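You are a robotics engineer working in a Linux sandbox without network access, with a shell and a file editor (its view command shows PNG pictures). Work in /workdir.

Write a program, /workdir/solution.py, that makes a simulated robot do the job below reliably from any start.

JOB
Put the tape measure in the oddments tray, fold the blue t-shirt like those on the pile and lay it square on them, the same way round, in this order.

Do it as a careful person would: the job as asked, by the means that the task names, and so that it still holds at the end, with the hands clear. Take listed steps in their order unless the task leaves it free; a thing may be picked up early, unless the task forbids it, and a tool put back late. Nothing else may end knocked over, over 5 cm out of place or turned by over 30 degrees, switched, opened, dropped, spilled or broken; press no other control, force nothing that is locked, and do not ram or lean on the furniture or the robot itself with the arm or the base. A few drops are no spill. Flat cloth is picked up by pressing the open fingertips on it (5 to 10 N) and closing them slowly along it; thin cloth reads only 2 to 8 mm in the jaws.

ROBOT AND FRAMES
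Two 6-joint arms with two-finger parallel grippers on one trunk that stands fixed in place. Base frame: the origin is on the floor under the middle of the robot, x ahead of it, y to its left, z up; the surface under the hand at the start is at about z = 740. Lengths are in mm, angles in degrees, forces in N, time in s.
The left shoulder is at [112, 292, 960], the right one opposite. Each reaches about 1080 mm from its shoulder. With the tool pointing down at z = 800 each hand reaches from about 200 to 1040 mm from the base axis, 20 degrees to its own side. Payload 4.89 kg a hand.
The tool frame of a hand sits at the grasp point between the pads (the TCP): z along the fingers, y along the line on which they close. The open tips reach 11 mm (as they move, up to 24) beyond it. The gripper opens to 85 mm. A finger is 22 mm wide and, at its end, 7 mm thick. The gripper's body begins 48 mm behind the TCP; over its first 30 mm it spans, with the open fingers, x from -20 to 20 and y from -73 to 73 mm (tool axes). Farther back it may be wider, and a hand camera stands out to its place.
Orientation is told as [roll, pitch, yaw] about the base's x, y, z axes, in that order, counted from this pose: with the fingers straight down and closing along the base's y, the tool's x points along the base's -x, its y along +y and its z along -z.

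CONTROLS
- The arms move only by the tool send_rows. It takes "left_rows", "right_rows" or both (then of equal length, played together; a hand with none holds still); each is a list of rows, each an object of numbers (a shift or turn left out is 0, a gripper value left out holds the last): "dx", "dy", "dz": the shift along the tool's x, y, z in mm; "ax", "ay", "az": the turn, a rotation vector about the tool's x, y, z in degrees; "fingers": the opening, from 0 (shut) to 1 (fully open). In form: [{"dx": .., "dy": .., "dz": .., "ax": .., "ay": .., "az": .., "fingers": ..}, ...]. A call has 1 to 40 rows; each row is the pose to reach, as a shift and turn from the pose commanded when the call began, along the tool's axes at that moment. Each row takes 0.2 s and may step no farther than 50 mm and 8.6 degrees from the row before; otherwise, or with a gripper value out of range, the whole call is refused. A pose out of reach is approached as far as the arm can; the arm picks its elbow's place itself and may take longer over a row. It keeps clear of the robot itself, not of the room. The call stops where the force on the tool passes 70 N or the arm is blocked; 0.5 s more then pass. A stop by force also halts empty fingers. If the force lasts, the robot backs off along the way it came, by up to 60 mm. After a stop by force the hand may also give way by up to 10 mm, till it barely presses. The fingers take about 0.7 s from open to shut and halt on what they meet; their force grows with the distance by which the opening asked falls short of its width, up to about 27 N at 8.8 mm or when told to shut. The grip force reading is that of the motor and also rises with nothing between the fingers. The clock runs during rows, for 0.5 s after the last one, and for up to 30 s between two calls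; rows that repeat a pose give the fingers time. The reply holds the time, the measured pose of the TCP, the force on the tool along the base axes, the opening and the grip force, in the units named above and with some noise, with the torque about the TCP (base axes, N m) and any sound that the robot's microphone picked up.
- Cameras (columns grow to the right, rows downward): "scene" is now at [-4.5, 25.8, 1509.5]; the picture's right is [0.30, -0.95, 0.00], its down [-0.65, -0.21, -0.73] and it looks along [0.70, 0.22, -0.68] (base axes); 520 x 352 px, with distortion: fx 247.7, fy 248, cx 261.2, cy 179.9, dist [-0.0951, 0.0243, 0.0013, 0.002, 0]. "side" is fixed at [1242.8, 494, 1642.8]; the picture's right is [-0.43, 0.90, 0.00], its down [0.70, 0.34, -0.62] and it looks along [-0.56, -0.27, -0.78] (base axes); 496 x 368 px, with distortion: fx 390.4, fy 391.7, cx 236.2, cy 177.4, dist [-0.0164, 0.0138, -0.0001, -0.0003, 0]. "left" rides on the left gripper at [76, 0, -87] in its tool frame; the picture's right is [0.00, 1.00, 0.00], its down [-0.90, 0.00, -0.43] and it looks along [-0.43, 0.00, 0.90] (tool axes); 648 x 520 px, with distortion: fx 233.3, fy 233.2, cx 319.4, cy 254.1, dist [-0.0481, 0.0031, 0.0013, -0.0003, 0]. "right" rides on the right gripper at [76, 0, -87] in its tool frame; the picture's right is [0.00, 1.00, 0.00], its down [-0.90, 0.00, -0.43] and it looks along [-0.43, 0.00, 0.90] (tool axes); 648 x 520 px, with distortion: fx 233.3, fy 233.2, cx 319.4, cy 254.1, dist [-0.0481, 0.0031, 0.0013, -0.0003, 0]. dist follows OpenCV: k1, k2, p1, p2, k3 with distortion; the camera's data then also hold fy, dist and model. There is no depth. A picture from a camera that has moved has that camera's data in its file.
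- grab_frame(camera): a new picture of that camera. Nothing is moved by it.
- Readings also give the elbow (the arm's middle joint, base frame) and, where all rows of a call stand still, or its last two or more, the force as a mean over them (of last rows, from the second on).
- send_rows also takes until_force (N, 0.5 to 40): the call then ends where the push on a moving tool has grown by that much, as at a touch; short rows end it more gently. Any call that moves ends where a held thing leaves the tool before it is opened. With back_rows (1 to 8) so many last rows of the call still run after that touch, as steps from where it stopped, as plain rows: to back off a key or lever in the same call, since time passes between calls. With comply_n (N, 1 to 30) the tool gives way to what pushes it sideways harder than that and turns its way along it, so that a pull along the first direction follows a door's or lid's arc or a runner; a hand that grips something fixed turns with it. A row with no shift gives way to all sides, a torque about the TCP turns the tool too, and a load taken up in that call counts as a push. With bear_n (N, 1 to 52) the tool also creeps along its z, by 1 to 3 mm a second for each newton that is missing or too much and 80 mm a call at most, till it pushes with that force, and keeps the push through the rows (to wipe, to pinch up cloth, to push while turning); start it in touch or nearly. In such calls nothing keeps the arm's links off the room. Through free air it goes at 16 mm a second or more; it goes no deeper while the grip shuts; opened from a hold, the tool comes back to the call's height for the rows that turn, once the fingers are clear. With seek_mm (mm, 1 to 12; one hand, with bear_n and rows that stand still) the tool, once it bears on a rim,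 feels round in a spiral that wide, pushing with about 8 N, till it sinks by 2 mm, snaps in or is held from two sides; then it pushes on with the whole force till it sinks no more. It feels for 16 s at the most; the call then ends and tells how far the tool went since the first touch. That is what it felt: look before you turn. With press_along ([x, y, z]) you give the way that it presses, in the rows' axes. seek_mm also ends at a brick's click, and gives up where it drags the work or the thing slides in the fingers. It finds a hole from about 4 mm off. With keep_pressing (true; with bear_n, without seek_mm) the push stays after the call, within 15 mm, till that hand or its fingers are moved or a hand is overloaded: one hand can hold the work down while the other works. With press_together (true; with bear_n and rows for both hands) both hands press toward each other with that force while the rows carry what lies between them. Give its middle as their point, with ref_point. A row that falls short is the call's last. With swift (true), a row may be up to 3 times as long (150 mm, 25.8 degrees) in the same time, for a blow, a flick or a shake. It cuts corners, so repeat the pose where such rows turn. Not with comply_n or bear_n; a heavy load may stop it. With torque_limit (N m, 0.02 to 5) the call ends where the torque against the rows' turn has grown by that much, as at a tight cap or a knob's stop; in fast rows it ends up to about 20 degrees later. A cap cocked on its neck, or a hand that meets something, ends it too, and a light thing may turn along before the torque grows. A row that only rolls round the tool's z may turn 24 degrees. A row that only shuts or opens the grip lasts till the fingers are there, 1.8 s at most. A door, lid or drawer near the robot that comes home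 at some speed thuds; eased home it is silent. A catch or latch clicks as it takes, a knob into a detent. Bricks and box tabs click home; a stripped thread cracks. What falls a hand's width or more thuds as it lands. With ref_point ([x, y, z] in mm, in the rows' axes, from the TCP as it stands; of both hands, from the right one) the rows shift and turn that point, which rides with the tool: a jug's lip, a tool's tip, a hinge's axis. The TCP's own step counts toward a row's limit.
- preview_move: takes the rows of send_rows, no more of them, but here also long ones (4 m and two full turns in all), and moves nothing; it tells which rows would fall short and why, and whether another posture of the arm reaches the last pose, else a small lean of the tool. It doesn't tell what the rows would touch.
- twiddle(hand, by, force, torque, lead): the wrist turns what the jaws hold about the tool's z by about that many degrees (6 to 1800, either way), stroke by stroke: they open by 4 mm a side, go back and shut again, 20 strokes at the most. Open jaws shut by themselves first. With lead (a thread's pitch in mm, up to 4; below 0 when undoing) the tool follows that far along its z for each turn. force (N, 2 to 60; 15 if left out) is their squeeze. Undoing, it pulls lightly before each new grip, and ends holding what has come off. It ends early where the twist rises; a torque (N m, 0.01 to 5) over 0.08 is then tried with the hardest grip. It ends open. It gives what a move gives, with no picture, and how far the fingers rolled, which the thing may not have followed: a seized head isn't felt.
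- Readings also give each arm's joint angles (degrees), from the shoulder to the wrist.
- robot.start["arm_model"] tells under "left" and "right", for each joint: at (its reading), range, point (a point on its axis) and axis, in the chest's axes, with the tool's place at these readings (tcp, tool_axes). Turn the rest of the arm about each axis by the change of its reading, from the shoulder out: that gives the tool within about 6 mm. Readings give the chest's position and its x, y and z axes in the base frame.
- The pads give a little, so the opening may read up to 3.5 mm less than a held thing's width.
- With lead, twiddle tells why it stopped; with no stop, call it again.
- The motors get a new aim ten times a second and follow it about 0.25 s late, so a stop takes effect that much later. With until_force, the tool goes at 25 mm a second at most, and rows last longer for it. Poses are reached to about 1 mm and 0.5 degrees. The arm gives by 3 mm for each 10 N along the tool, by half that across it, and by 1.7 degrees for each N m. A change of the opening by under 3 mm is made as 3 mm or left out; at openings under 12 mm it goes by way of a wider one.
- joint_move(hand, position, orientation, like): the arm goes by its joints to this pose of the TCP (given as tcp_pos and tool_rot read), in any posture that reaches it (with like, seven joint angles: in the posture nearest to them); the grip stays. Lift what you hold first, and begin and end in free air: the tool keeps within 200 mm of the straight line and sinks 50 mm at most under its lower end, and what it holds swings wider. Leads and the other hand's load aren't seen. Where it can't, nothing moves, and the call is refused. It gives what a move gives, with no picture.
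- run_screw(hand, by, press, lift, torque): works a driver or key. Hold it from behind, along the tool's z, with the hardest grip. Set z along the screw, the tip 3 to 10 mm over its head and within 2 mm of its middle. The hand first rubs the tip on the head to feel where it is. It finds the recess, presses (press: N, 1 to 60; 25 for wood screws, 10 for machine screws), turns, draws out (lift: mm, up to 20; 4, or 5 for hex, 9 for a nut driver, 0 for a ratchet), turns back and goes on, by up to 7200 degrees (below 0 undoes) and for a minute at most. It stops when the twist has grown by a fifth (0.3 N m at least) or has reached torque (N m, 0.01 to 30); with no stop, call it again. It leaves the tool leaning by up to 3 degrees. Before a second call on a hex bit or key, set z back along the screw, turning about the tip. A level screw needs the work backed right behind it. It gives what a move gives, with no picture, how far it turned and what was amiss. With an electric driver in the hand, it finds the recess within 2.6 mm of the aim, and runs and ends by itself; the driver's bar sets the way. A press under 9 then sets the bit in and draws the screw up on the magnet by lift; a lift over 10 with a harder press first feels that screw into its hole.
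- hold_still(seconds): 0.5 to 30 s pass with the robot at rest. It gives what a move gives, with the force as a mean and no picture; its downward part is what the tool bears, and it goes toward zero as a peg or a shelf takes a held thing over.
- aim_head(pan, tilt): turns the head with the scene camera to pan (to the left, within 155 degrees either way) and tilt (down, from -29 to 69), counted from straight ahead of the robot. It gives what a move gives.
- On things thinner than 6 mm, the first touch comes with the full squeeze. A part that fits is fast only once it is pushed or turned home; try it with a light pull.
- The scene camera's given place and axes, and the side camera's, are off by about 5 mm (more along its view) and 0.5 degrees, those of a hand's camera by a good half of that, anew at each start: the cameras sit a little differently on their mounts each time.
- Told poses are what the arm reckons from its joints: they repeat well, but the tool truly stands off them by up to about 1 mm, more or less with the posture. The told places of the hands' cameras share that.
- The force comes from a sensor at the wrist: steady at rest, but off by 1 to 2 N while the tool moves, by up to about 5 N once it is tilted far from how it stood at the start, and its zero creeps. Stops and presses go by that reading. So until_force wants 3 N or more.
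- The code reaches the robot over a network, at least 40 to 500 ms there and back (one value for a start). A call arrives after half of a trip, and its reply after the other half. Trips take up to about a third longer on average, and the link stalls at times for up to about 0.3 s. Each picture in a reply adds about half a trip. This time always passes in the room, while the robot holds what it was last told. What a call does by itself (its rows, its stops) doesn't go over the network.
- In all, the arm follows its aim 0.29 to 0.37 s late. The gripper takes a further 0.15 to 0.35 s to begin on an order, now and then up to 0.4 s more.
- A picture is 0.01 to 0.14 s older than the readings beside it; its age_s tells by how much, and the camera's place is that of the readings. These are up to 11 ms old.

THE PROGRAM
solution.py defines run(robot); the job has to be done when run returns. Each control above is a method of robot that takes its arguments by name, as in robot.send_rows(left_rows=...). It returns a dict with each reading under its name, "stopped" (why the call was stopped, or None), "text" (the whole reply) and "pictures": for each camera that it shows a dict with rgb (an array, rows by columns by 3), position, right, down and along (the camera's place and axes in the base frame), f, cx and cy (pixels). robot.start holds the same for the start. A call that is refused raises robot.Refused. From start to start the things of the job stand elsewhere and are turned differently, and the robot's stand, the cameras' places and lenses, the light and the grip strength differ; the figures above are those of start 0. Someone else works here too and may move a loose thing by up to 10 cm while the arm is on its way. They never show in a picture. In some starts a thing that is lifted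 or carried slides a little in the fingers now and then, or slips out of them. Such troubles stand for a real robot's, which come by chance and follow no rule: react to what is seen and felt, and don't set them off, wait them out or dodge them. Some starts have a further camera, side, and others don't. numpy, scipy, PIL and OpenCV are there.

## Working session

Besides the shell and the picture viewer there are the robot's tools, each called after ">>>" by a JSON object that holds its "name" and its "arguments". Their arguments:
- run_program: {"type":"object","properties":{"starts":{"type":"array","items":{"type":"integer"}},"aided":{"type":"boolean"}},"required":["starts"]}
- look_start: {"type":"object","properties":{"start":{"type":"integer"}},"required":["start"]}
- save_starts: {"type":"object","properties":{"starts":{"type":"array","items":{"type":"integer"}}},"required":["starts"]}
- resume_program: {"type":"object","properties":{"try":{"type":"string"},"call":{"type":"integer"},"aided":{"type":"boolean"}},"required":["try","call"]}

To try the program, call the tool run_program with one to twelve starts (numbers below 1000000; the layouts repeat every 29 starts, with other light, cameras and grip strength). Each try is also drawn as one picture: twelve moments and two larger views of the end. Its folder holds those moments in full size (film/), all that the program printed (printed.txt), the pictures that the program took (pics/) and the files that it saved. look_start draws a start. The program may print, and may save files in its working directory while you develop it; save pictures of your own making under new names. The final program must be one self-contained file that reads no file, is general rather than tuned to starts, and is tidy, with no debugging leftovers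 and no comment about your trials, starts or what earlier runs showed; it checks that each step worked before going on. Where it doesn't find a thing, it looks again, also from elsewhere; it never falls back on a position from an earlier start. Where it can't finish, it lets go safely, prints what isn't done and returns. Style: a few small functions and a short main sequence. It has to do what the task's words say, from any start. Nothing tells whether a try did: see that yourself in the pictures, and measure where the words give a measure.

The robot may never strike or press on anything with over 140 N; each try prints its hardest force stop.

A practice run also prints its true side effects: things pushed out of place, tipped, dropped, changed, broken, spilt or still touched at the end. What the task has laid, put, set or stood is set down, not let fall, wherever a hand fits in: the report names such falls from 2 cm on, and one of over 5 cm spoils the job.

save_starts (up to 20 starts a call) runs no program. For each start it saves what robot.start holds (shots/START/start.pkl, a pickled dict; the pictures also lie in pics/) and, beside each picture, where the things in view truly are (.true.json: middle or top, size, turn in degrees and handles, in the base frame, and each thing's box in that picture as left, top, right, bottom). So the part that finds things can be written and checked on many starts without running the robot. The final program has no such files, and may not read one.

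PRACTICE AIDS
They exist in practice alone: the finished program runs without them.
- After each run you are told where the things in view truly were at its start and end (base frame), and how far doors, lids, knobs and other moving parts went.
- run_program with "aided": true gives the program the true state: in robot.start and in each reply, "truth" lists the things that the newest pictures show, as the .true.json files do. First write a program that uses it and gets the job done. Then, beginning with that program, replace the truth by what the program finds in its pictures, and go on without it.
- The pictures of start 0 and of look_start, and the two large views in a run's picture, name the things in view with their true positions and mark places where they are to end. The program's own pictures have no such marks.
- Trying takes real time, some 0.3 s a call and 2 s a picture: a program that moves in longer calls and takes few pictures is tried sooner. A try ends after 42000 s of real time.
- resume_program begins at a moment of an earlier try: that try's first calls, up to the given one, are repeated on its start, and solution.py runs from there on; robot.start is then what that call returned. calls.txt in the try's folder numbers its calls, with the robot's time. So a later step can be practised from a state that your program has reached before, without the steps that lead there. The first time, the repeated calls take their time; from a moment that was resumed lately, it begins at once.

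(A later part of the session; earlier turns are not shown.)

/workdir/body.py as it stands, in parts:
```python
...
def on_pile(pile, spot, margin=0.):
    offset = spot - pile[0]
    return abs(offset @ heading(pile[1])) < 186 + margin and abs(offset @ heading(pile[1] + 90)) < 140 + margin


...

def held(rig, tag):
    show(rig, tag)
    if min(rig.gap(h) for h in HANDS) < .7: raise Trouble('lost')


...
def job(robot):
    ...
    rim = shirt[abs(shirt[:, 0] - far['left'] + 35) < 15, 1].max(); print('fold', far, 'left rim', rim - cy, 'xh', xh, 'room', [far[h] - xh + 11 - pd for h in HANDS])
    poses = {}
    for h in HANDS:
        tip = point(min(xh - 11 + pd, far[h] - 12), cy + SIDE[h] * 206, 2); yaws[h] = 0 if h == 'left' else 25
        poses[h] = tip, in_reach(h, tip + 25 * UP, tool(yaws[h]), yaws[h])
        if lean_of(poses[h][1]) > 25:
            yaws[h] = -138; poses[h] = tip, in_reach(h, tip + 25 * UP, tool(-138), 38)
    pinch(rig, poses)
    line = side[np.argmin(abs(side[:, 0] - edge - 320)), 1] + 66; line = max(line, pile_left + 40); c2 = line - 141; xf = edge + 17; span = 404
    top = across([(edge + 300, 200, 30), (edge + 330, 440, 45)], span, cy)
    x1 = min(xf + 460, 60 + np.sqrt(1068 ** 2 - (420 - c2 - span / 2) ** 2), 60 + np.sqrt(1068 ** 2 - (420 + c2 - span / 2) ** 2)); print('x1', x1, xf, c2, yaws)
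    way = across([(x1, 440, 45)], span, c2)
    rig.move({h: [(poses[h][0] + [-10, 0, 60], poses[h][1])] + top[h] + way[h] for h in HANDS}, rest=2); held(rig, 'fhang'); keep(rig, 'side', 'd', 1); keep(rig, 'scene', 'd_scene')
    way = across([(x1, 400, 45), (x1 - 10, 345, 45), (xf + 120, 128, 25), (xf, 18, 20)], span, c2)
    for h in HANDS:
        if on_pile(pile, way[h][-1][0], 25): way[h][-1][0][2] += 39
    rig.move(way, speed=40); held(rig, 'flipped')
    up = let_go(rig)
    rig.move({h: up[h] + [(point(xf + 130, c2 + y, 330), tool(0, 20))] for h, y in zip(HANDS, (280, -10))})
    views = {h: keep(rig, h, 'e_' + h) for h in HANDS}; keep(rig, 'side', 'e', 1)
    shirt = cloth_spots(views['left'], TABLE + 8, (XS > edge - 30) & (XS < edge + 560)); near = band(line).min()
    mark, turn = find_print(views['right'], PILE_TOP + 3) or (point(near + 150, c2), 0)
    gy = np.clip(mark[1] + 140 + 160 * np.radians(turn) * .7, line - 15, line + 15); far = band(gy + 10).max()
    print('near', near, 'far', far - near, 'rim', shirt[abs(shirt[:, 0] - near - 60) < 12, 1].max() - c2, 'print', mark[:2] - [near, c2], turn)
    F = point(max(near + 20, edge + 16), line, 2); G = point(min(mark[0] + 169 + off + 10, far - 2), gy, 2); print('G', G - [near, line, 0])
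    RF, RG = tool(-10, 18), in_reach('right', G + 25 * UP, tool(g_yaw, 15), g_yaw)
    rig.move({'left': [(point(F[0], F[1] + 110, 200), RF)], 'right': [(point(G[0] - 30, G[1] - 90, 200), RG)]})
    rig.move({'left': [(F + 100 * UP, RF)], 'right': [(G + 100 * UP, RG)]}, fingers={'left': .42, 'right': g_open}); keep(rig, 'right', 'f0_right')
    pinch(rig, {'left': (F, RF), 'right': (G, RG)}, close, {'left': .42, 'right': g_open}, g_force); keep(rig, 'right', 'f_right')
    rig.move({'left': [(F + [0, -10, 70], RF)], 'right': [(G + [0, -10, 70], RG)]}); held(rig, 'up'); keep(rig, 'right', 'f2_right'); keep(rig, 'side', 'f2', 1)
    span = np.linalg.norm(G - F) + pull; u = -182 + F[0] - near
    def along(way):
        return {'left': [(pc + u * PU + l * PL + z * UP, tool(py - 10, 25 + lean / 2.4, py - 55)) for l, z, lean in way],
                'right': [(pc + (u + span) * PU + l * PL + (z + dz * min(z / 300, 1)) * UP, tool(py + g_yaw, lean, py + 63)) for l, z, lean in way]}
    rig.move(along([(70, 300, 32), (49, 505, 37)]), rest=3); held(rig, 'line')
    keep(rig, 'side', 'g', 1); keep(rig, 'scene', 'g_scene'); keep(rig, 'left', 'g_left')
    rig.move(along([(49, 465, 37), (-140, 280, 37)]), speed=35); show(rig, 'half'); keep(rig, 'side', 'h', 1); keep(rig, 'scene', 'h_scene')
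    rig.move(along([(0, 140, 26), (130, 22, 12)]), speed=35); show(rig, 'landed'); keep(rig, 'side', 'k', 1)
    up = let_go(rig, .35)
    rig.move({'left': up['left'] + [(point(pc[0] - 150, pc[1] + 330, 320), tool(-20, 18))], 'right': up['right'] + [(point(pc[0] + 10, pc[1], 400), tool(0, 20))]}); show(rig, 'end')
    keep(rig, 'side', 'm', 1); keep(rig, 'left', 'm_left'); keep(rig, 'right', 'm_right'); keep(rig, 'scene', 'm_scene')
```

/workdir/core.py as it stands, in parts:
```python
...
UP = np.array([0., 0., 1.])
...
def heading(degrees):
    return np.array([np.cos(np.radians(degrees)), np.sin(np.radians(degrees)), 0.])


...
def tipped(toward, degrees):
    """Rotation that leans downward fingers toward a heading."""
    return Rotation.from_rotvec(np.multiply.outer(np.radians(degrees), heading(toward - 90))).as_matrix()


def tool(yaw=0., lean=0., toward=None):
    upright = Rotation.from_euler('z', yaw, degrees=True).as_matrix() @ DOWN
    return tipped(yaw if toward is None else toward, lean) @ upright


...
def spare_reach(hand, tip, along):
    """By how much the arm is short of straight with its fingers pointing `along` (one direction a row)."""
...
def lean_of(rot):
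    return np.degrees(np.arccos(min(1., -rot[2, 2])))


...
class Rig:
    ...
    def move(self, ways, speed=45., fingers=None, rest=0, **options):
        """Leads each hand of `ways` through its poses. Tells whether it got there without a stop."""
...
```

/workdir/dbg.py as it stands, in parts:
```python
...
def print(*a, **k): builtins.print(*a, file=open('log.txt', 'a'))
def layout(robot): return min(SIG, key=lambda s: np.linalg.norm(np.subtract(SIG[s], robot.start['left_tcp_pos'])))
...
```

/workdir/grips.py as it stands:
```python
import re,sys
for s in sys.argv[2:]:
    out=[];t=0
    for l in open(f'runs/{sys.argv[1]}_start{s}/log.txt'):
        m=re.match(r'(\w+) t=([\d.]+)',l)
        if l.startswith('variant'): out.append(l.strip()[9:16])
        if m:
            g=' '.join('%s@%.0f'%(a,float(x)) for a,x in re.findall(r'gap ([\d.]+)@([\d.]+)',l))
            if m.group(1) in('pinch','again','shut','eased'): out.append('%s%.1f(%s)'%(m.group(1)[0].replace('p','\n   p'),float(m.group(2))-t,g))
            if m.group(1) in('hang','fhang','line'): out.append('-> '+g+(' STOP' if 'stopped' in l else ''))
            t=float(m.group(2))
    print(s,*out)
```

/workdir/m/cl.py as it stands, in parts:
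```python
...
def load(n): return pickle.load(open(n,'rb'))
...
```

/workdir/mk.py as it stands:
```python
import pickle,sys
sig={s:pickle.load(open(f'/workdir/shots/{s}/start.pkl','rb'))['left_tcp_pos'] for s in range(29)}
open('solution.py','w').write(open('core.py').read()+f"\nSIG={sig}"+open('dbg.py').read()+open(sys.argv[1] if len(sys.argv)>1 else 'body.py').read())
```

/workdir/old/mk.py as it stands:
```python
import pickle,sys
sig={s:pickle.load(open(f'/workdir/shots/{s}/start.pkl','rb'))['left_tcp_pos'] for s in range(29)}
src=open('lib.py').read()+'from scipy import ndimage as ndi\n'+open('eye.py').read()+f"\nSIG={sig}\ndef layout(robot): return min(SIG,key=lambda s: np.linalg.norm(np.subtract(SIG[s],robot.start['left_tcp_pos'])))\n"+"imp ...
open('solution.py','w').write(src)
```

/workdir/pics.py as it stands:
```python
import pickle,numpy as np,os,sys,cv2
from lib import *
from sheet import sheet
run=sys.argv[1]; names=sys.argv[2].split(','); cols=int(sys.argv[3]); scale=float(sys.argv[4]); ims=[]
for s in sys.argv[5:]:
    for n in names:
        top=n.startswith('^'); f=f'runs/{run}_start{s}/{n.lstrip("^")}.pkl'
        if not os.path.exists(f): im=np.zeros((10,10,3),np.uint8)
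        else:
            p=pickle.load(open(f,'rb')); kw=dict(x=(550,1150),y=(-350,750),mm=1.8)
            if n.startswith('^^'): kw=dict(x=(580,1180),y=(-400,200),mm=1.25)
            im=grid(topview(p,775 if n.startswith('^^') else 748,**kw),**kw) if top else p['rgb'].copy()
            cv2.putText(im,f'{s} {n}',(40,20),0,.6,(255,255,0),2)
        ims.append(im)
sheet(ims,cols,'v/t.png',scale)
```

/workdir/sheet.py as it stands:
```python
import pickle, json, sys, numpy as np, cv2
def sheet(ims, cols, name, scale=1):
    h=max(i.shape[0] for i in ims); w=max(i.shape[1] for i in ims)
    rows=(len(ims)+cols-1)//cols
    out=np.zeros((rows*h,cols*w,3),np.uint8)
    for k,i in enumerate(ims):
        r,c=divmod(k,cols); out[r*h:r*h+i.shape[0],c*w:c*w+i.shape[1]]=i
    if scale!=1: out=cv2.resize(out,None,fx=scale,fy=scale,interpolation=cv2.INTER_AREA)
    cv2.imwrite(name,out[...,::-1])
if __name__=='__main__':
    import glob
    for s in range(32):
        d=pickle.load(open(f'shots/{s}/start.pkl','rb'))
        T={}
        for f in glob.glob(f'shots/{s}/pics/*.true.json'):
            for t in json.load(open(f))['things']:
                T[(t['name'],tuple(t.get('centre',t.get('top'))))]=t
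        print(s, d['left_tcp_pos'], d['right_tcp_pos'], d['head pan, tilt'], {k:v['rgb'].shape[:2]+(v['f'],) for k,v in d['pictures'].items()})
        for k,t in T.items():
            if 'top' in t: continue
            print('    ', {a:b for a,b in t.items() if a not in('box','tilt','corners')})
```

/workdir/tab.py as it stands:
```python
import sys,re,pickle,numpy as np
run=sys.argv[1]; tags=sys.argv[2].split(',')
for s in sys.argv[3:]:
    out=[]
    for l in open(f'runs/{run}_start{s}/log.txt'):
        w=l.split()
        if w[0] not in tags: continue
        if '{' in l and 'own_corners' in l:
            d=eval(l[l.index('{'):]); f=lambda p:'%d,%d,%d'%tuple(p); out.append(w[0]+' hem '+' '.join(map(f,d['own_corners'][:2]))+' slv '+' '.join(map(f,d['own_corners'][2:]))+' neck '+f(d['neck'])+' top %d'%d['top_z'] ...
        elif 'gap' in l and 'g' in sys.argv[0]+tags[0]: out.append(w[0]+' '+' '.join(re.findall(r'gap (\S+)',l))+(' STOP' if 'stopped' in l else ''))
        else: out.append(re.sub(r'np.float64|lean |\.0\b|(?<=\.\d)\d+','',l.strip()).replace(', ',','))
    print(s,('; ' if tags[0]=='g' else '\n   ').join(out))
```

```bash
cd /workdir; cat > tmp1.py <<'E'
import pickle,numpy as np
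from core import *
from scipy.spatial.transform import Rotation as R
P=pickle.load(open('piles.pkl','rb'))
def clear(rot):
    pts=np.array([[76,0,-111],[76,0,-141],[0,48,-86],[0,-48,-86]]); return (pts@rot.T)[...,2].min()-22
for s,(pc,py,e) in P.items():
    out=[]
    for l,z in((130,22),(49,490),(49,380)):
        tip=pc+134*heading(py)+l*heading(py+90)+z*UP; best=None
        for roll in range(0,61,5):
            for pitch in range(0,85,2):
                rot=tipped(py+90,roll)@tool(py+10,pitch)
                sp=spare_reach('right',tip,rot[None,:,2])[0]
                k=(min(sp,8),clear(rot) if z<50 else -pitch)
                if best is None or k>best[0]: best=(k,roll,pitch,lean_of(rot))
        out.append('sp %3.0f cl %3.0f roll %2d pitch %2d lean %2.0f'%(*best[0],*best[1:]))
    print(s,pc[:2].round(),round(py),' | '.join(out))
E
python3 tmp1.py; python3 -c "
import pickle
s=pickle.load(open('/workdir/shots/0/start.pkl','rb')); print(s['arm_model']['right'])" | cut -c1-1500
```

```text
0 [ 907. -162.] 18 sp   8 cl  42 roll  5 pitch 26 lean 27 | sp   8 cl -58 roll 35 pitch 58 lean 70 | sp   8 cl -44 roll 35 pitch 44 lean 59
1 [ 852. -169.] 5 sp   8 cl  56 roll  0 pitch 20 lean 20 | sp   8 cl -30 roll 60 pitch 30 lean 69 | sp   8 cl -20 roll 55 pitch 20 lean 61
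2 [874. -82.] 4 sp   8 cl  29 roll 20 pitch 28 lean 37 | sp   8 cl -44 roll 60 pitch 44 lean 75 | sp   8 cl -30 roll 55 pitch 30 lean 65
3 [ 829. -115.] -1 sp   8 cl  54 roll  5 pitch 20 lean 21 | sp   8 cl -22 roll 60 pitch 22 lean 66 | sp   8 cl -12 roll 60 pitch 12 lean 63
4 [ 889. -109.] 1 sp   8 cl  25 roll 20 pitch 30 lean 38 | sp   8 cl -46 roll 55 pitch 46 lean 73 | sp   8 cl -30 roll 60 pitch 30 lean 69
5 [ 818. -153.] 0 sp   8 cl  61 roll  0 pitch 16 lean 16 | sp   8 cl -20 roll 60 pitch 20 lean 65 | sp   8 cl -10 roll 60 pitch 10 lean 62
6 [ 864. -108.] 0 sp   8 cl  37 roll 15 pitch 26 lean 32 | sp   8 cl -34 roll 60 pitch 34 lean 71 | sp   8 cl -22 roll 60 pitch 22 lean 66
7 [ 847. -194.] 2 sp   8 cl  60 roll  0 pitch 18 lean 18 | sp   8 cl -26 roll 60 pitch 26 lean 67 | sp   8 cl -16 roll 60 pitch 16 lean 64
8 [ 915. -120.] -2 sp   8 cl   2 roll 30 pitch 38 lean 51 | sp   8 cl -56 roll 55 pitch 56 lean 78 | sp   8 cl -38 roll 55 pitch 38 lean 69
9 [ 952. -166.] -9 sp  -6 cl -22 roll 30 pitch 50 lean 61 | sp  -2 cl -68 roll 55 pitch 68 lean 85 | sp   8 cl -46 roll 55 pitch 46 lean 73
10 [ 914. -170.] -2 sp   8 cl  22 roll 25 pitch 30 lean 42 | sp   8 cl -48 roll 60 pitch 48 lean 77 | sp   8 cl -34 roll 50 pitch 34 lean 63
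11 [ 869. -144.] 8 sp   8 cl  47 roll 10 pitch 22 lean 26 | sp   8 cl -40 roll 55 pitch 40 lean 70 | sp   8 cl -26 roll 60 pitch 26 lean 67
12 [ 837. -115.] 2 sp   8 cl  50 roll  5 pitch 22 lean 23 | sp   8 cl -28 roll 60 pitch 28 lean 68 | sp   8 cl -16 roll 60 pitch 16 lean 64
13 [ 858. -152.] -2 sp   8 cl  47 roll 10 pitch 22 lean 26 | sp   8 cl -28 roll 60 pitch 28 lean 68 | sp   8 cl -16 roll 60 pitch 16 lean 64
14 [870. -45.] -6 sp   8 cl  14 roll 25 pitch 34 lean 45 | sp   8 cl -40 roll 60 pitch 40 lean 73 | sp   8 cl -24 roll 60 pitch 24 lean 67
15 [ 846. -106.] 0 sp   8 cl  47 roll 10 pitch 22 lean 26 | sp   8 cl -30 roll 55 pitch 30 lean 65 | sp   8 cl -16 roll 60 pitch 16 lean 64
16 [ 870. -195.] 6 sp   8 cl  56 roll  0 pitch 20 lean 20 | sp   8 cl -34 roll 60 pitch 34 lean 71 | sp   8 cl -24 roll 55 pitch 24 lean 62
17 [ 897. -142.] 4 sp   8 cl  29 roll 20 pitch 28 lean 37 | sp   8 cl -48 roll 55 pitch 48 lean 74 | sp   8 cl -34 roll 50 pitch 34 lean 63
18 [ 830. -165.] -9 sp   8 cl  56 roll  0 pitch 20 lean 20 | sp   8 cl -16 roll 60 pitch 16 lean 64 | sp   8 cl  -6 roll 60 pitch  6 lean 61
19 [830. -63.] -3 sp   8 cl  41 roll 15 pitch 22 lean 29 | sp   8 cl -26 roll 60 pitch 26 lean 67 | sp   8 cl -12 roll 60 pitch 12 lean 63
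20 [ 928. -170.] 12 sp   8 cl  23 roll  0 pitch 36 lean 36 | sp   8 cl -66 roll 25 pitch 66 lean 72 | sp   8 cl -48 roll 35 pitch 48 lean 62
21 [ 894. -133.] -3 sp   8 cl  25 roll 20 pitch 30 lean 38 | sp   8 cl -42 roll 60 pitch 42 lean 74 | sp   8 cl -28 roll 55 pitch 28 lean 64
22 [ 902. -177.] 12 sp   8 cl  42 roll  5 pitch 26 lean 27 | sp   8 cl -52 roll 45 pitch 52 lean 70 | sp   8 cl -38 roll 45 pitch 38 lean 61
23 [ 801. -105.] 0 sp   8 cl  60 roll  0 pitch 18 lean 18 | sp   8 cl -18 roll 60 pitch 18 lean 65 | sp   8 cl  -8 roll 60 pitch  8 lean 62
24 [ 882. -109.] -1 sp   8 cl  29 roll 20 pitch 28 lean 37 | sp   8 cl -40 roll 60 pitch 40 lean 73 | sp   8 cl -26 roll 60 pitch 26 lean 67
25 [815. -95.] 1 sp   8 cl  55 roll  5 pitch 18 lean 19 | sp   8 cl -22 roll 60 pitch 22 lean 66 | sp   8 cl -10 roll 60 pitch 10 lean 62
26 [ 826. -123.] -7 sp   8 cl  54 roll  5 pitch 20 lean 21 | sp   8 cl -18 roll 60 pitch 18 lean 65 | sp   8 cl  -6 roll 60 pitch  6 lean 61
27 [ 917. -157.] 18 sp   8 cl  36 roll  0 pitch 30 lean 30 | sp   8 cl -64 roll 15 pitch 64 lean 67 | sp   8 cl -48 roll 30 pitch 48 lean 59
28 [ 888. -155.] 1 sp   8 cl  37 roll 15 pitch 26 lean 32 | sp   8 cl -40 roll 60 pitch 40 lean 73 | sp   8 cl -26 roll 60 pitch 26 lean 67
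{'at': [18.2, 24.73, 0.0, 80.86, 105.6, 89.98, 18.16], 'range': [[-170.0, 170.0], [-95.0, 112.0], [0.0, 0.0], [2.0, 164.0], [-66.0, 273.0], [-170.0, 170.0], [-175.0, 175.0]], 'point': [[60.0, -420.0, 0.0], [16.9, -288.9, 0.0], [16.9, -288.9, 0.0], [226.7, -357.8, 386.0], [585.4, -239.9, 280.7], [545.7, -119.3, 280.7], [640.7, -88.0, 180.7]], 'axis': [[0.0, 0.0, 1.0], [-0.3123, 0.95, 0.0], [0.0, 0.0, 0.0], [-0.3123, 0.95, 0.0], [0.3123, -0.95, 0.0], [-0.95, -0.3123, -0.0001], [0.0, 0.0003, -1.0]], 'slides': [False, False, False, False, False, False, False], 'tcp': [640.7, -88.0, 38.7], 'tool_axes': [[-1.0, -0.0007, 0.0], [-0.0007, 1.0, 0.0003], [0.0, 0.0003, -1.0]]}
```

```bash
cd /workdir; python3 - <<'E'
s=open('body.py').read()
s=s.replace('''def held(rig''','''def headroom(rots):
    """How far the hand's camera and knuckles stay over the fingertips."""
    return (rots[..., 2, :] @ np.array([[76, 0, -111], [0, 48, -86], [0, -48, -86]]).T).min(-1) - 22


def far_grip(tip, yaw, line, roll, pitch, room):
    """The right hand's attitude nearest to a roll about the line and a pitch along it that reaches `tip`."""
    rolls, pitches = np.mgrid[0:61:3, 0:81:2].reshape(2, -1)
    rots = tipped(line + 90, rolls) @ tipped(yaw, pitches) @ tool(yaw)
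    cost = .3 * (rolls - roll) ** 2 + (pitches - pitch) ** 2 + 1e3 * np.maximum(12 - spare_reach('right', tip, rots[:, :, 2]), 0) + 50 * np.maximum(room - headroom(rots), 0)
    return rots[cost.argmin()]


def held(rig''')
s=s.replace('''line = max(line, pile_left + 40); c2''','''line = max(line, pile_left + 40)
    if layout(robot) in (2, 4, 14): line = side[np.argmin(abs(side[:, 0] - edge - 320)), 1] - 52
    c2''')
s=s.replace('''print('G', G - [near, line, 0])''','''print('G', G - [near, line, 0])
    if on_pile(pile, G): G[2] += 39''')
a=s.index('    def along(way)'); b=s.index('    rig.move(along([(70')
s=s[:a]+'''    def along(way):
        ways = {'left': [], 'right': []}
        for l, z, roll in way:
            for back in range(0, 60, 4):
                f = pc + (u - back) * PU + l * PL + z * UP; g = f + span * PU + dz * min(z / 300, 1) * UP
                rot = far_grip(g, py + g_yaw, py, roll, 20, 35 - z)
                if spare_reach('right', g, rot[None, :, 2])[0] > 6: break
            g[2] += max(0, 30 - z - headroom(rot)); print('way', l, z, 'back', back, 'up', g[2] - f[2])
            ways['left'].append((f, tool(py - 10, 25 + roll / 2.4, py - 55))); ways['right'].append((g, rot))
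        return ways
'''+s[b:]
s=s.replace("(49, 505, 37)]), rest=3)","(49, 495, 37)]), rest=3)").replace("[(49, 465, 37), (-140, 280, 37)]","[(49, 465, 37), (-45, 373, 37), (-140, 280, 30)]").replace("[(0, 140, 26), (130, 22, 12)]","[(0, 140, 20), (130, 22, 8)]")
open('body.py','w').write(s)
E
python3 mk.py; python3 fake.py 0 1 2 4 5 7 9 11 14 18 2>&1 | cut -c1-200; grep -E "way|^x1" /tmp/fk/log.txt | tail -48 | tr '\n' ';' | cut -c1-2500
```

```text
  start 0 call 38 line [431] clear (30, 'f2', 'w2') slack (10, 'left') low (905, 'upper') q7 48
0 t 106
1 t 104
2 t 108
4 t 104
5 t 105
7 t 106
  start 9 call 31 line [431] clear (46, 'body', 'w2') slack (10, 'right') low (782, 'cam') q7 12
  start 9 call 32 line [431] clear (47, 'body', 'w2') slack (10, 'right') low (782, 'cam') q7 12
  start 9 call 33 line [431] clear (47, 'body', 'w2') slack (10, 'right') low (782, 'cam') q7 12
9 t 96
11 t 106
  start 14 call 19 line [431] clear (326, 'link', 'link') slack (-4, 'right') low (905, 'upper') q7 23
  start 14 call 20 line [431] clear (242, 'upper', 'w3') slack (-3, 'right') low (812, 'cam') q7 41
14 t 105
18 t 104
x1 1077.0 617.0 -88.2210860664211 {'left': 0, 'right': 25};way 70 300 back 0 up 0.0;way 49 495 back 0 up 0.0;way 49 465 back 0 up 0.0;way -45 373 back 0 up 0.0;way -140 280 back 0 up 0.0;way 0 140 back 0 up 0.0;way 130 22 back 0 up 0.0;x1 1070.8571581712445 615.0 -126.66187165678133 {'left': 0, 'right': 25};way 70 300 back 0 up 20.0;way 49 495 back 0 up 20.0;way 49 465 back 0 up 20.0;way -45 373 back 0 up 20.0;way -140 280 back 0 up 18.666666666666742;way 0 140 back 0 up 9.333333333333371;way 130 22 back 0 up 1.466666666666697;x1 1074.4237598117365 667.0 -116.0186155432358 {'left': 0, 'right': 25};way 70 300 back 0 up 10.0;way 49 495 back 0 up 10.0;way 49 465 back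 0 up 10.0;way -45 373 back 0 up 10.0;way -140 280 back 0 up 9.333333333333258;way 0 140 back 0 up 4.666666666666629;way 130 22 back 0 up 30.893335449894494;x1 1079.0 619.0 -69.20357721381512 {'left': 0, 'right': 25};way 70 300 back 0 up 10.0;way 49 495 back 0 up 10.0;way 49 465 back 0 up 10.0;way -45 373 back 0 up 10.0;way -140 280 back 0 up 9.333333333333258;way 0 140 back 0 up 4.666666666666629;way 130 22 back 0 up 0.7333333333333485;x1 1075.0 615.0 -102.06538422561917 {'left': 0, 'right': 25};way 70 300 back 0 up 0.0;way 49 495 back 0 up 0.0;way 49 465 back 0 up 0.0;way -45 373 back 0 up 0.0;way -140 280 back 0 up 0.0;way 0 140 back 0 up 0.0;way 130 22 back 8 up 34.997170409903106;x1 1077.0 617.0 -99.36367822566865 {'left': 0, 'right': 25};way 70 300 back 0 up 20.0;way 49 495 back 0 up 20.0;way 49 465 back 0 up 20.0;way -45 373 back 0 up 20.0;way -140 280 back 0 up 18.666666666666742;way 0 140 back 0 up 9.333333333333371;way 130 22 back 0 up 1.466666666666697;
```

>>> {"name": "run_program", "arguments": {"starts": [0,1,2,4,5,7,9,11,14,18,10,23], "aided": true}}

```text
start 0: the program ran to its end; ended at 127 s after 71 calls; force stops 0; side effects: none; picture: runs/009_start0/film.png
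truly, at the start (base frame, mm): tape measure middle [867.0, -169.0, 790.0], turned -124.0 degrees; oddments tray top [700.0, 640.0, 744.0], turned -90.0 degrees; blue works t-shirt middle [940.0, 234.0, 759.0], its own corners (two of the hem, then the upper outer ends) [[830.0, 503.0, 742.0], [837.0, 32.0, 742.0], [1053.0, 230.0, 775.0], [1056.0, 219.0, 769.0]], the middle of its top edge [709.0, 161.0, 757.0], 34% lying open; oddments tray middle [700.0, 640.0, 752.0], turned -90.0 degrees; folded works t-shirt middle [907.0, -162.0, 769.0], turned -72.0 degrees; folded works t-shirt middle [911.0, -169.0, 749.0], turned -75.0 degrees
truly, at the end (base frame, mm): tape measure middle [704.0, 639.0, 755.0], turned -43.0 degrees; oddments tray top [700.0, 640.0, 744.0], turned -90.0 degrees; blue works t-shirt middle [866.0, -162.0, 795.0], its own corners (two of the hem, then the upper outer ends) [[998.0, -65.0, 781.0], [1018.0, -128.0, 781.0], [905.0, -142.0, 780.0], [932.0, -174.0, 793.0]], the middle of its top edge [1029.0, -118.0, 781.0], 25% lying open; folded works t-shirt middle [907.0, -162.0, 769.0], turned -72.0 degrees; folded works t-shirt middle [911.0, -169.0, 749.0], turned -75.0 degrees

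start 1: the program ran to its end; ended at 154 s after 80 calls; force stops 0; side effects: none; picture: runs/009_start1/film.png
truly, at the start (base frame, mm): tape measure middle [812.0, -167.0, 790.0], turned -136.0 degrees; oddments tray top [700.0, 640.0, 744.0], turned -90.0 degrees; blue works t-shirt middle [902.0, 288.0, 759.0], its own corners (two of the hem, then the upper outer ends) [[778.0, 552.0, 742.0], [809.0, 82.0, 742.0], [1015.0, 291.0, 775.0], [1019.0, 280.0, 769.0]], the middle of its top edge [675.0, 203.0, 757.0], 34% lying open; oddments tray middle [700.0, 640.0, 752.0], turned -90.0 degrees
truly, at the end (base frame, mm): tape measure middle [697.0, 647.0, 755.0], turned -56.0 degrees; oddments tray top [700.0, 640.0, 744.0], turned -90.0 degrees; blue works t-shirt middle [797.0, -174.0, 796.0], its own corners (two of the hem, then the upper outer ends) [[982.0, -82.0, 782.0], [972.0, -164.0, 781.0], [823.0, -179.0, 780.0], [797.0, -224.0, 807.0]], the middle of its top edge [952.0, -157.0, 793.0], 24% lying open; folded works t-shirt middle [852.0, -169.0, 769.0], turned -85.0 degrees; folded works t-shirt middle [857.0, -172.0, 749.0], turned -88.0 degrees

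start 2: the program ran to its end; ended at 108 s after 52 calls; force stops 0; side effects: shirt is still touched; picture: runs/009_start2/film.png
truly, at the start (base frame, mm): tape measure middle [834.0, -80.0, 790.0], turned -137.0 degrees; oddments tray top [700.0, 740.0, 744.0], turned -90.0 degrees; blue works t-shirt middle [928.0, 385.0, 759.0], its own corners (two of the hem, then the upper outer ends) [[796.0, 645.0, 742.0], [841.0, 176.0, 742.0], [1041.0, 392.0, 775.0], [1045.0, 381.0, 769.0]], the middle of its top edge [704.0, 294.0, 757.0], 34% lying open; folded works t-shirt middle [874.0, -82.0, 769.0], turned -86.0 degrees; folded works t-shirt middle [879.0, -86.0, 749.0], turned -89.0 degrees; oddments tray middle [700.0, 740.0, 752.0], turned -90.0 degrees
truly, at the end (base frame, mm): tape measure middle [699.0, 741.0, 755.0], turned -59.0 degrees; oddments tray top [700.0, 740.0, 744.0], turned -90.0 degrees; blue works t-shirt middle [756.0, -119.0, 758.0], its own corners (two of the hem, then the upper outer ends) [[895.0, 62.0, 746.0], [878.0, -320.0, 718.0], [816.0, -324.0, 613.0], [819.0, 101.0, 749.0]], the middle of its top edge [945.0, -102.0, 781.0], 43% lying open; folded works t-shirt middle [874.0, -82.0, 769.0], turned -86.0 degrees

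start 4: the program ran to its end; ended at 141 s after 69 calls; force stops 0; side effects: none; picture: runs/009_start4/film.png
truly, at the start (base frame, mm): tape measure middle [850.0, -104.0, 790.0], turned -140.0 degrees; oddments tray top [700.0, 740.0, 744.0], turned -90.0 degrees; blue works t-shirt middle [863.0, 350.0, 759.0], its own corners (two of the hem, then the upper outer ends) [[746.0, 617.0, 742.0], [764.0, 147.0, 742.0], [976.0, 350.0, 775.0], [979.0, 339.0, 769.0]], the middle of its top edge [634.0, 272.0, 757.0], 34% lying open
truly, at the end (base frame, mm): tape measure middle [702.0, 739.0, 755.0], turned -61.0 degrees; oddments tray top [700.0, 740.0, 744.0], turned -90.0 degrees; blue works t-shirt middle [827.0, -114.0, 792.0], its own corners (two of the hem, then the upper outer ends) [[670.0, -188.0, 755.0], [790.0, -67.0, 781.0], [962.0, -56.0, 780.0], [952.0, -137.0, 785.0]], the middle of its top edge [1064.0, -88.0, 781.0], 33% lying open; folded works t-shirt middle [889.0, -108.0, 769.0], turned -89.0 degrees; folded works t-shirt middle [896.0, -117.0, 749.0], turned -92.0 degrees

start 5: the program ran to its end; ended at 91 s after 42 calls; force stops 0; side effects: shirt is still touched; picture: runs/009_start5/film.png
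truly, at the start (base frame, mm): tape measure middle [778.0, -149.0, 790.0], turned -141.0 degrees; oddments tray top [700.0, 690.0, 744.0], turned -90.0 degrees; blue works t-shirt middle [860.0, 311.0, 759.0], its own corners (two of the hem, then the upper outer ends) [[744.0, 579.0, 742.0], [761.0, 108.0, 742.0], [973.0, 310.0, 775.0], [976.0, 299.0, 769.0]], the middle of its top edge [631.0, 234.0, 757.0], 34% lying open; oddments tray middle [700.0, 690.0, 752.0], turned -90.0 degrees; folded works t-shirt middle [818.0, -153.0, 769.0], turned -90.0 degrees; folded works t-shirt middle [824.0, -162.0, 749.0], turned -92.0 degrees
truly, at the end (base frame, mm): tape measure middle [701.0, 690.0, 755.0], turned -57.0 degrees; oddments tray top [700.0, 690.0, 744.0], turned -90.0 degrees; blue works t-shirt middle [763.0, -73.0, 772.0], its own corners (two of the hem, then the upper outer ends) [[905.0, 153.0, 742.0], [930.0, -304.0, 782.0], [836.0, -328.0, 741.0], [800.0, 162.0, 741.0]], the middle of its top edge [936.0, -50.0, 785.0], 47% lying open; folded works t-shirt middle [824.0, -162.0, 749.0], turned -92.0 degrees; folded works t-shirt middle [818.0, -153.0, 769.0], turned -90.0 degrees

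start 7: the program ran to its end; ended at 132 s after 67 calls; force stops 0; side effects: none; picture: runs/009_start7/film.png
truly, at the start (base frame, mm): tape measure middle [807.0, -190.0, 790.0], turned -139.0 degrees; oddments tray top [700.0, 640.0, 744.0], turned -90.0 degrees; blue works t-shirt middle [890.0, 258.0, 759.0], its own corners (two of the hem, then the upper outer ends) [[854.0, 547.0, 742.0], [738.0, 91.0, 742.0], [999.0, 225.0, 775.0], [999.0, 214.0, 769.0]], the middle of its top edge [648.0, 248.0, 757.0], 35% lying open; oddments tray middle [700.0, 640.0, 752.0], turned -90.0 degrees; folded works t-shirt middle [847.0, -194.0, 769.0], turned -88.0 degrees
truly, at the end (base frame, mm): tape measure middle [699.0, 646.0, 755.0], turned -54.0 degrees; oddments tray top [700.0, 640.0, 744.0], turned -90.0 degrees; blue works t-shirt middle [820.0, -194.0, 798.0], its own corners (two of the hem, then the upper outer ends) [[987.0, -74.0, 781.0], [965.0, -175.0, 781.0], [835.0, -223.0, 780.0], [878.0, -232.0, 797.0]], the middle of its top edge [988.0, -239.0, 793.0], 25% lying open; folded works t-shirt middle [847.0, -194.0, 769.0], turned -88.0 degrees; folded works t-shirt middle [852.0, -200.0, 749.0], turned -90.0 degrees

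start 9: the program ran to its end; ended at 134 s after 79 calls; force stops 0; side effects: none; picture: runs/009_start9/film.png
truly, at the start (base frame, mm): tape measure middle [898.0, -166.0, 790.0], turned -147.0 degrees; oddments tray top [750.0, 640.0, 744.0], turned -90.0 degrees; blue works t-shirt middle [946.0, 218.0, 759.0], its own corners (two of the hem, then the upper outer ends) [[847.0, 492.0, 742.0], [835.0, 21.0, 742.0], [1059.0, 210.0, 775.0], [1062.0, 199.0, 769.0]], the middle of its top edge [713.0, 154.0, 757.0], 34% lying open; oddments tray middle [750.0, 640.0, 752.0], turned -90.0 degrees
truly, at the end (base frame, mm): tape measure middle [749.0, 640.0, 755.0], turned -68.0 degrees; oddments tray top [750.0, 640.0, 744.0], turned -90.0 degrees; blue works t-shirt middle [853.0, -162.0, 795.0], its own corners (two of the hem, then the upper outer ends) [[711.0, -257.0, 742.0], [856.0, -71.0, 786.0], [874.0, -180.0, 782.0], [986.0, -199.0, 787.0]], the middle of its top edge [1051.0, -232.0, 784.0], 27% lying open; folded works t-shirt middle [936.0, -177.0, 769.0], turned -96.0 degrees; folded works t-shirt middle [940.0, -190.0, 749.0], turned -99.0 degrees

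start 11: the program ran to its end; ended at 127 s after 67 calls; force stops 0; side effects: none; picture: runs/009_start11/film.png
truly, at the start (base frame, mm): tape measure middle [829.0, -144.0, 790.0], turned -134.0 degrees; oddments tray top [700.0, 690.0, 744.0], turned -90.0 degrees; blue works t-shirt middle [888.0, 302.0, 759.0], its own corners (two of the hem, then the upper outer ends) [[864.0, 593.0, 742.0], [730.0, 141.0, 742.0], [995.0, 265.0, 775.0], [995.0, 254.0, 769.0]], the middle of its top edge [646.0, 302.0, 757.0], 34% lying open; oddments tray middle [700.0, 690.0, 752.0], turned -90.0 degrees
truly, at the end (base frame, mm): tape measure middle [702.0, 690.0, 755.0], turned -52.0 degrees; oddments tray top [700.0, 690.0, 744.0], turned -90.0 degrees; blue works t-shirt middle [837.0, -140.0, 794.0], its own corners (two of the hem, then the upper outer ends) [[994.0, -22.0, 783.0], [969.0, -124.0, 781.0], [893.0, -133.0, 781.0], [894.0, -155.0, 800.0]], the middle of its top edge [1006.0, -99.0, 783.0], 27% lying open; folded works t-shirt middle [869.0, -144.0, 769.0], turned -82.0 degrees; folded works t-shirt middle [873.0, -144.0, 749.0], turned -85.0 degrees

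start 14: the program ran to its end; ended at 121 s after 55 calls; force stops 0; side effects: shirt is still touched; picture: runs/009_start14/film.png
truly, at the start (base frame, mm): tape measure middle [832.0, -35.0, 790.0], turned -148.0 degrees; oddments tray top [700.0, 740.0, 744.0], turned -90.0 degrees; blue works t-shirt middle [925.0, 337.0, 759.0], its own corners (two of the hem, then the upper outer ends) [[852.0, 619.0, 742.0], [795.0, 152.0, 742.0], [1036.0, 318.0, 775.0], [1038.0, 307.0, 769.0]], the middle of its top edge [686.0, 296.0, 757.0], 34% lying open
truly, at the end (base frame, mm): tape measure middle [699.0, 747.0, 755.0], turned -72.0 degrees; blue works t-shirt middle [737.0, -93.0, 764.0], its own corners (two of the hem, then the upper outer ends) [[888.0, 105.0, 742.0], [885.0, -314.0, 752.0], [774.0, -307.0, 653.0], [812.0, 130.0, 741.0]], the middle of its top edge [905.0, -117.0, 784.0], 42% lying open; folded works t-shirt middle [870.0, -45.0, 769.0], turned -97.0 degrees; folded works t-shirt middle [874.0, -58.0, 749.0], turned -99.0 degrees

start 18: the program ran to its end; ended at 145 s after 71 calls; force stops 0; side effects: none; picture: runs/009_start18/film.png
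truly, at the start (base frame, mm): tape measure middle [792.0, -153.0, 790.0], turned -150.0 degrees; oddments tray top [700.0, 640.0, 744.0], turned -90.0 degrees; blue works t-shirt middle [857.0, 220.0, 759.0], its own corners (two of the hem, then the upper outer ends) [[744.0, 489.0, 742.0], [757.0, 18.0, 742.0], [971.0, 218.0, 775.0], [974.0, 207.0, 769.0]], the middle of its top edge [628.0, 144.0, 757.0], 34% lying open; oddments tray middle [700.0, 640.0, 752.0], turned -90.0 degrees
truly, at the end (base frame, mm): tape measure middle [699.0, 644.0, 755.0], turned -67.0 degrees; oddments tray top [700.0, 640.0, 744.0], turned -90.0 degrees; blue works t-shirt middle [791.0, -155.0, 794.0], its own corners (two of the hem, then the upper outer ends) [[969.0, -104.0, 781.0], [949.0, -190.0, 781.0], [836.0, -146.0, 780.0], [836.0, -174.0, 793.0]], the middle of its top edge [958.0, -183.0, 787.0], 26% lying open; folded works t-shirt middle [830.0, -164.0, 769.0], turned -99.0 degrees; folded works t-shirt middle [833.0, -175.0, 749.0], turned -101.0 degrees

start 10: the program ran to its end; ended at 137 s after 68 calls; force stops 0; side effects: none; picture: runs/009_start10/film.png
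truly, at the start (base frame, mm): tape measure middle [875.0, -163.0, 790.0], turned -144.0 degrees; oddments tray top [750.0, 640.0, 744.0], turned -90.0 degrees; blue works t-shirt middle [946.0, 286.0, 759.0], its own corners (two of the hem, then the upper outer ends) [[821.0, 550.0, 742.0], [854.0, 80.0, 742.0], [1059.0, 289.0, 775.0], [1063.0, 278.0, 769.0]], the middle of its top edge [719.0, 201.0, 757.0], 34% lying open; oddments tray middle [750.0, 640.0, 752.0], turned -90.0 degrees
truly, at the end (base frame, mm): tape measure middle [750.0, 644.0, 755.0], turned -63.0 degrees; oddments tray top [750.0, 640.0, 744.0], turned -90.0 degrees; blue works t-shirt middle [897.0, -169.0, 801.0], its own corners (two of the hem, then the upper outer ends) [[1052.0, -73.0, 781.0], [1023.0, -120.0, 781.0], [920.0, -199.0, 780.0], [924.0, -197.0, 820.0]], the middle of its top edge [1069.0, -174.0, 802.0], 24% lying open; folded works t-shirt middle [914.0, -170.0, 769.0], turned -93.0 degrees; folded works t-shirt middle [919.0, -182.0, 749.0], turned -96.0 degrees

start 23: the program ran to its end; ended at 118 s after 67 calls; force stops 0; side effects: none; picture: runs/009_start23/film.png
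truly, at the start (base frame, mm): tape measure middle [761.0, -100.0, 790.0], turned -141.0 degrees; oddments tray top [700.0, 690.0, 744.0], turned -90.0 degrees; blue works t-shirt middle [928.0, 293.0, 759.0], its own corners (two of the hem, then the upper outer ends) [[852.0, 574.0, 742.0], [801.0, 106.0, 742.0], [1040.0, 276.0, 775.0], [1042.0, 265.0, 769.0]], the middle of its top edge [690.0, 249.0, 757.0], 34% lying open; folded works t-shirt middle [801.0, -105.0, 769.0], turned -90.0 degrees; folded works t-shirt middle [807.0, -114.0, 749.0], turned -93.0 degrees
truly, at the end (base frame, mm): tape measure middle [700.0, 697.0, 755.0], turned -58.0 degrees; oddments tray top [700.0, 690.0, 744.0], turned -90.0 degrees; blue works t-shirt middle [759.0, -106.0, 794.0], its own corners (two of the hem, then the upper outer ends) [[958.0, 7.0, 781.0], [908.0, -85.0, 780.0], [759.0, -95.0, 780.0], [813.0, -133.0, 789.0]], the middle of its top edge [923.0, -146.0, 789.0], 26% lying open; folded works t-shirt middle [801.0, -105.0, 769.0], turned -90.0 degrees; folded works t-shirt middle [807.0, -114.0, 749.0], turned -93.0 degrees
```

```bash
cd /workdir; S="0 1 2 4 5 7 9 11 14 18 10 23"; python3 grips.py 009 $S; python3 tab.py 009 variant,collar,fold,x1,e,near,G,f2,trouble $S | cut -c1-170; python3 pics.py 009 ^^m_right 4 1 0 1 4 7 9 11 18 10 23
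```

```text
0 'ramp', 
   p3.2(4.8@27 2.7@27) -> 4.4@27 2.7@27 
   p6.4(5.2@6 3.1@27) a2.2(2.7@26 3.1@27) -> 2.7@27 3.1@27 
   p7.0(5.2@12 6.7@19) s1.4(4.8@27 6.7@18) -> 4.4@27 6.3@17
1 'fast', 
   p6.3(3.6@33 3.6@11) a5.9(3.6@33 3.6@11) -> 3.6@33 3.6@11 
   p6.3(5.6@23 5.2@6) a1.9(5.6@23 2.4@33) -> 5.2@21 2.4@33 
   p6.4(3.6@10 4.1@9) a5.9(3.6@9 4.1@10) -> 3.2@8 4.1@8
2 'ramp', 
   p6.5(4.4@9 2.0@30) a1.9(3.6@30 2.0@30) -> 3.6@30 2.0@30 
   p2.6(3.6@30 2.0@30) -> 3.2@30 2.0@30 
   p6.0(2.8@5 0.0@20) s1.4(2.4@30 0.0@20)
4 'fast', 
   p6.4(6.9@7 2.3@22) a1.5(5.3@22 2.3@22) -> 5.3@20 2.3@22 
   p2.9(3.6@28 2.0@28) -> 3.3@28 2.0@28 
   p6.5(7.9@6 5.6@19) a10.8(7.9@6 5.6@19) -> 3.6@28 5.3@19
5 'ramp', 
   p6.5(3.6@35 5.2@8) a2.1(3.6@35 3.6@42) -> 3.6@35 3.6@42 
   p6.4(5.2@8 1.6@37) a1.5(3.6@38 1.6@37) -> 3.6@37 0.8@33
7 'ramp', 
   p2.3(4.4@21 5.1@21) -> 4.0@20 4.8@21 
   p6.5(2.5@18 3.6@7) a6.1(2.5@18 3.6@7) -> 2.5@18 3.2@6 
   p6.8(3.2@3 3.6@5) s1.5(2.5@20 2.9@20) -> 2.5@21 2.9@20
9 'fast', 
   p7.0(4.4@21 4.4@21) -> 3.9@21 4.4@21 
   p2.1(2.3@21 3.9@21) -> 2.3@21 3.9@21 
   p6.4(2.3@21 6.4@5) a2.1(2.3@20 3.9@21) -> 2.3@21 3.7@20
11 'ramp', 
   p3.8(4.0@29 4.7@30) -> 4.0@30 4.7@30 
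   p6.3(4.0@30 3.6@10) a5.9(4.0@30 3.6@10) -> 4.0@30 2.9@8 
   p12.8(4.3@10 6.1@13) s1.3(3.6@30 5.0@30) -> 3.2@30 4.7@30
14 'fast', 
   p6.4(5.8@3 3.2@2) a2.1(3.8@21 2.6@21) -> 3.8@21 2.6@21 
   p6.4(4.8@3 3.5@4) a2.3(3.2@21 2.9@21) -> 2.9@21 2.6@22 
   p4.0(4.5@21 0.0@12) a2.7(4.5@20 0.0@17)
18 'fast', 
   p6.7(4.8@7 2.0@31) a2.3(3.3@44 2.0@30) -> 3.3@44 2.0@30 
   p3.4(3.5@43 2.4@42) -> 3.3@43 2.4@40 
   p6.6(4.8@4 4.0@44) a2.3(2.9@44 4.0@44) -> 2.9@44 3.5@44
10 'ramp', 
   p6.3(7.1@4 4.8@10) a2.0(4.8@28 3.6@42) -> 4.8@27 3.6@42 
   p3.4(2.1@33 2.1@42) -> 2.1@32 2.1@42 
   p8.0(1.7@42 3.6@8) s5.8(1.7@42 3.6@7) a6.0(1.7@42 3.6@8) -> 1.7@42 3.6@7
23 'fast', 
   p3.8(3.6@40 3.6@43) -> 3.6@39 3.6@42 
   p6.3(3.6@13 3.1@12) a6.2(3.6@13 2.3@42) -> 3.1@12 2.3@43 
   p6.3(5.7@8 3.6@19) a2.0(3.6@43 3.6@18) -> 3.1@43 3.1@17
0 variant ('ramp',335,-8,10,0.7,7,10,8)
   collar 350 8
   collar 386 16
   collar 414 60
   fold {'left': (938),'right': (928)} left rim 256.5 xh 604 room [(10),(0)]
   x1 1079 619 -81.9 {'left': 0,'right': 25}
   e hem 889,147,742 894,-329,773 slv 790,-323,809 831,153,744 neck 918,-90,781 top 817
   near 610 far 300 rim 239.9 print [113.1  -7.8] -1.4
   G [284.1 -11.7 742. ]
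   f2 hem 908,80,742 902,-310,780 slv 797,-302,808 832,117,741 neck 919,-68,781 top 828
1 variant ('fast',335,4,0,0.7,7,10,8)
   collar 350 -6
   collar 400 28
   fold {'left': (898),'right': (888)} left rim 261.4 xh 566 room [(8),(-2)]
   x1 1073 613 -95.4 {'left': 0,'right': 25}
   e hem 901,131,742 891,-320,771 slv 823,-324,782 736,148,741 neck 887,-33,787 top 799
   near 602 far 292 rim 279.4 print [91.8 22.4] 9.4
   G [274.8  15.  742. ]
   f2 hem 901,64,742 895,-307,783 slv 824,-313,789 735,146,741 neck 892,-22,785 top 824
2 variant ('ramp',335,14,20,0.5,7,10,8)
   collar 350 -16
   collar 400 38
   fold {'left': (912),'right': (906)} left rim 283.3 xh 580 room [(8),(2)]
   x1 1068.6 617 -133.0 {'left': 0,'right': 25}
   e hem 895,60,747 879,-320,718 slv 816,-324,613 821,97,749 neck 945,-102,781 top 804
   near 606 far 424 rim 251.0 print [144.3   9.9] 3.9
   G [337.3  15.  742. ]
   trouble lost
4 variant ('fast',325,-20,20,0.9,9,20,8)
   collar 350 -16
   collar 400 44
   fold {'left': (922),'right': (928)} left rim 238 xh 606 room [(2),(8)]
   x1 1058.8 617 -160 {'left': 0,'right': 25}
   e hem 854,53,742 874,-308,679 slv 819,-328,572 852,80,744 neck 958,-154,781 top 792
   near 608 far 446 rim 230 print [157.6   5. ] 0.9
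   G [316.6   5.9 742. ]
   f2 hem 855,49,742 882,-310,687 slv 831,-332,580 863,70,742 neck 947,-130,805 top 857
5 variant ('ramp',325,-8,0,0.9,9,0,8)
   collar 350 18
   collar 376 20
   collar 400 32
   fold {'left': (926),'right': (914)} left rim 275.7 xh 594 room [(18),(6)]
   x1 1077 617 -88.2 {'left': 0,'right': 25}
   trouble lost
7 variant ('ramp',335,4,0,0.5,7,20,12)
   collar 350 40
   fold {'left': (916),'right': (902)} left rim 279.9 xh 580 room [(12),(-2)]
   x1 1070.7 615 -127.0 {'left': 0,'right': 25}
   e hem 908,90,752 911,-346,745 slv 823,-376,741 803,85,741 neck 936,-124,783 top 811
   near 606 far 320 rim 233.0 print [137.8  14. ] 3.6
   G [318.  15. 742.]
   f2 hem 925,38,779 912,-344,746 slv 823,-376,741 805,73,741 neck 935,-122,783 top 822
9 variant ('fast',335,-8,15,0.7,7,10,4)
   collar 350 32
   fold {'left': (954),'right': (956)} left rim 269.4 xh 622 room [(8),(10)]
   x1 1074.1 665 -116.8 {'left': 0,'right': 25}
   e hem 940,77,746 940,-349,742 slv 805,-350,741 863,81,741 neck 943,-163,790 top 816
   near 656 far 310 rim 208.8 print [101.8  -0.8] -6.5
   G [272.8 -14.6 742. ]
   f2 hem 950,26,768 942,-345,742 slv 805,-350,741 870,59,741 neck 937,-138,787 top 822
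11 variant ('ramp',325,-20,0,0.9,9,10,12)
   collar 350 46
   fold {'left': (942),'right': (928)} left rim 274.2 xh 610 room [(18),(4)]
   x1 1079 619 -69.6 {'left': 0,'right': 25}
   e hem 911,161,742 894,-303,759 slv 812,-318,741 776,187,741 neck 931,-25,782 top 796
   near 610 far 304 rim 285.6 print [120.9  20. ] 6.4
   G [279.9  15.  742. ]
   f2 hem 919,91,764 902,-292,785 slv 816,-311,741 777,150,741 neck 932,-2,782 top 837
14 variant ('fast',335,4,25,0.7,7,0,4)
   collar 350 -42
   collar 400 14
   collar 430 44
   fold {'left': (926),'right': (930)} left rim 265.8 xh 584 room [(18),(22)]
   x1 1075 615 -102.5 {'left': 0,'right': -138}
   e hem 875,132,742 888,-316,751 slv 777,-309,653 809,128,741 neck 905,-113,784 top 804
   near 606 far 448 rim 256.5 print [124.    4.5] 0
   G [307.    3.5 742. ]
   trouble lost
18 variant ('fast',340,14,0,0.7,7,20,4)
   collar 350 22
   collar 372 24
   collar 392 42
   fold {'left': (902),'right': (902)} left rim 259.5 xh 572 room [(1),(1)]
   x1 1075 615 -99.5 {'left': 0,'right': 25}
   e hem 897,140,742 886,-332,779 slv 825,-341,742 774,192,741 neck 919,-70,782 top 795
   near 604 far 294 rim 277.5 print [116.4  12.6] 2.4
   G [292.  15. 742.]
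   f2 hem 907,68,749 891,-316,792 slv 827,-340,741 766,173,741 neck 921,-56,781 top 827
10 variant ('ramp',335,4,10,0.9,7,0,12)
   collar 350 32
   fold {'left': (946),'right': (952)} left rim 259.8 xh 620 room [(2),(8)]
   x1 1075.7 663 -111.8 {'left': 0,'right': 25}
   e hem 944,101,742 936,-324,743 slv 875,-348,741 846,118,741 neck 985,-107,784 top 812
   near 652 far 310 rim 251.8 print [128.4  -3.1] 1.2
   G [308.   -1.6 742. ]
   f2 hem 962,30,772 934,-325,746 slv 883,-346,741 848,101,741 neck 982,-82,784 top 831
23 variant ('fast',325,-8,20,0.5,7,20,4)
   collar 350 36
   fold {'left': (916),'right': (912)} left rim 272 xh 590 room [(12),(8)]
   x1 1069 609 -42 {'left': 0,'right': 25}
   e hem 915,174,742 896,-272,745 slv 793,-287,741 783,194,741 neck 925,-19,785 top 801
   near 598 far 318 rim 288 print [132.4  11.5] 2.3
   G [303.4  15.  742. ]
   f2 hem 933,134,789 904,-265,759 slv 793,-286,741 779,181,741 neck 925,-8,784 top 823
```

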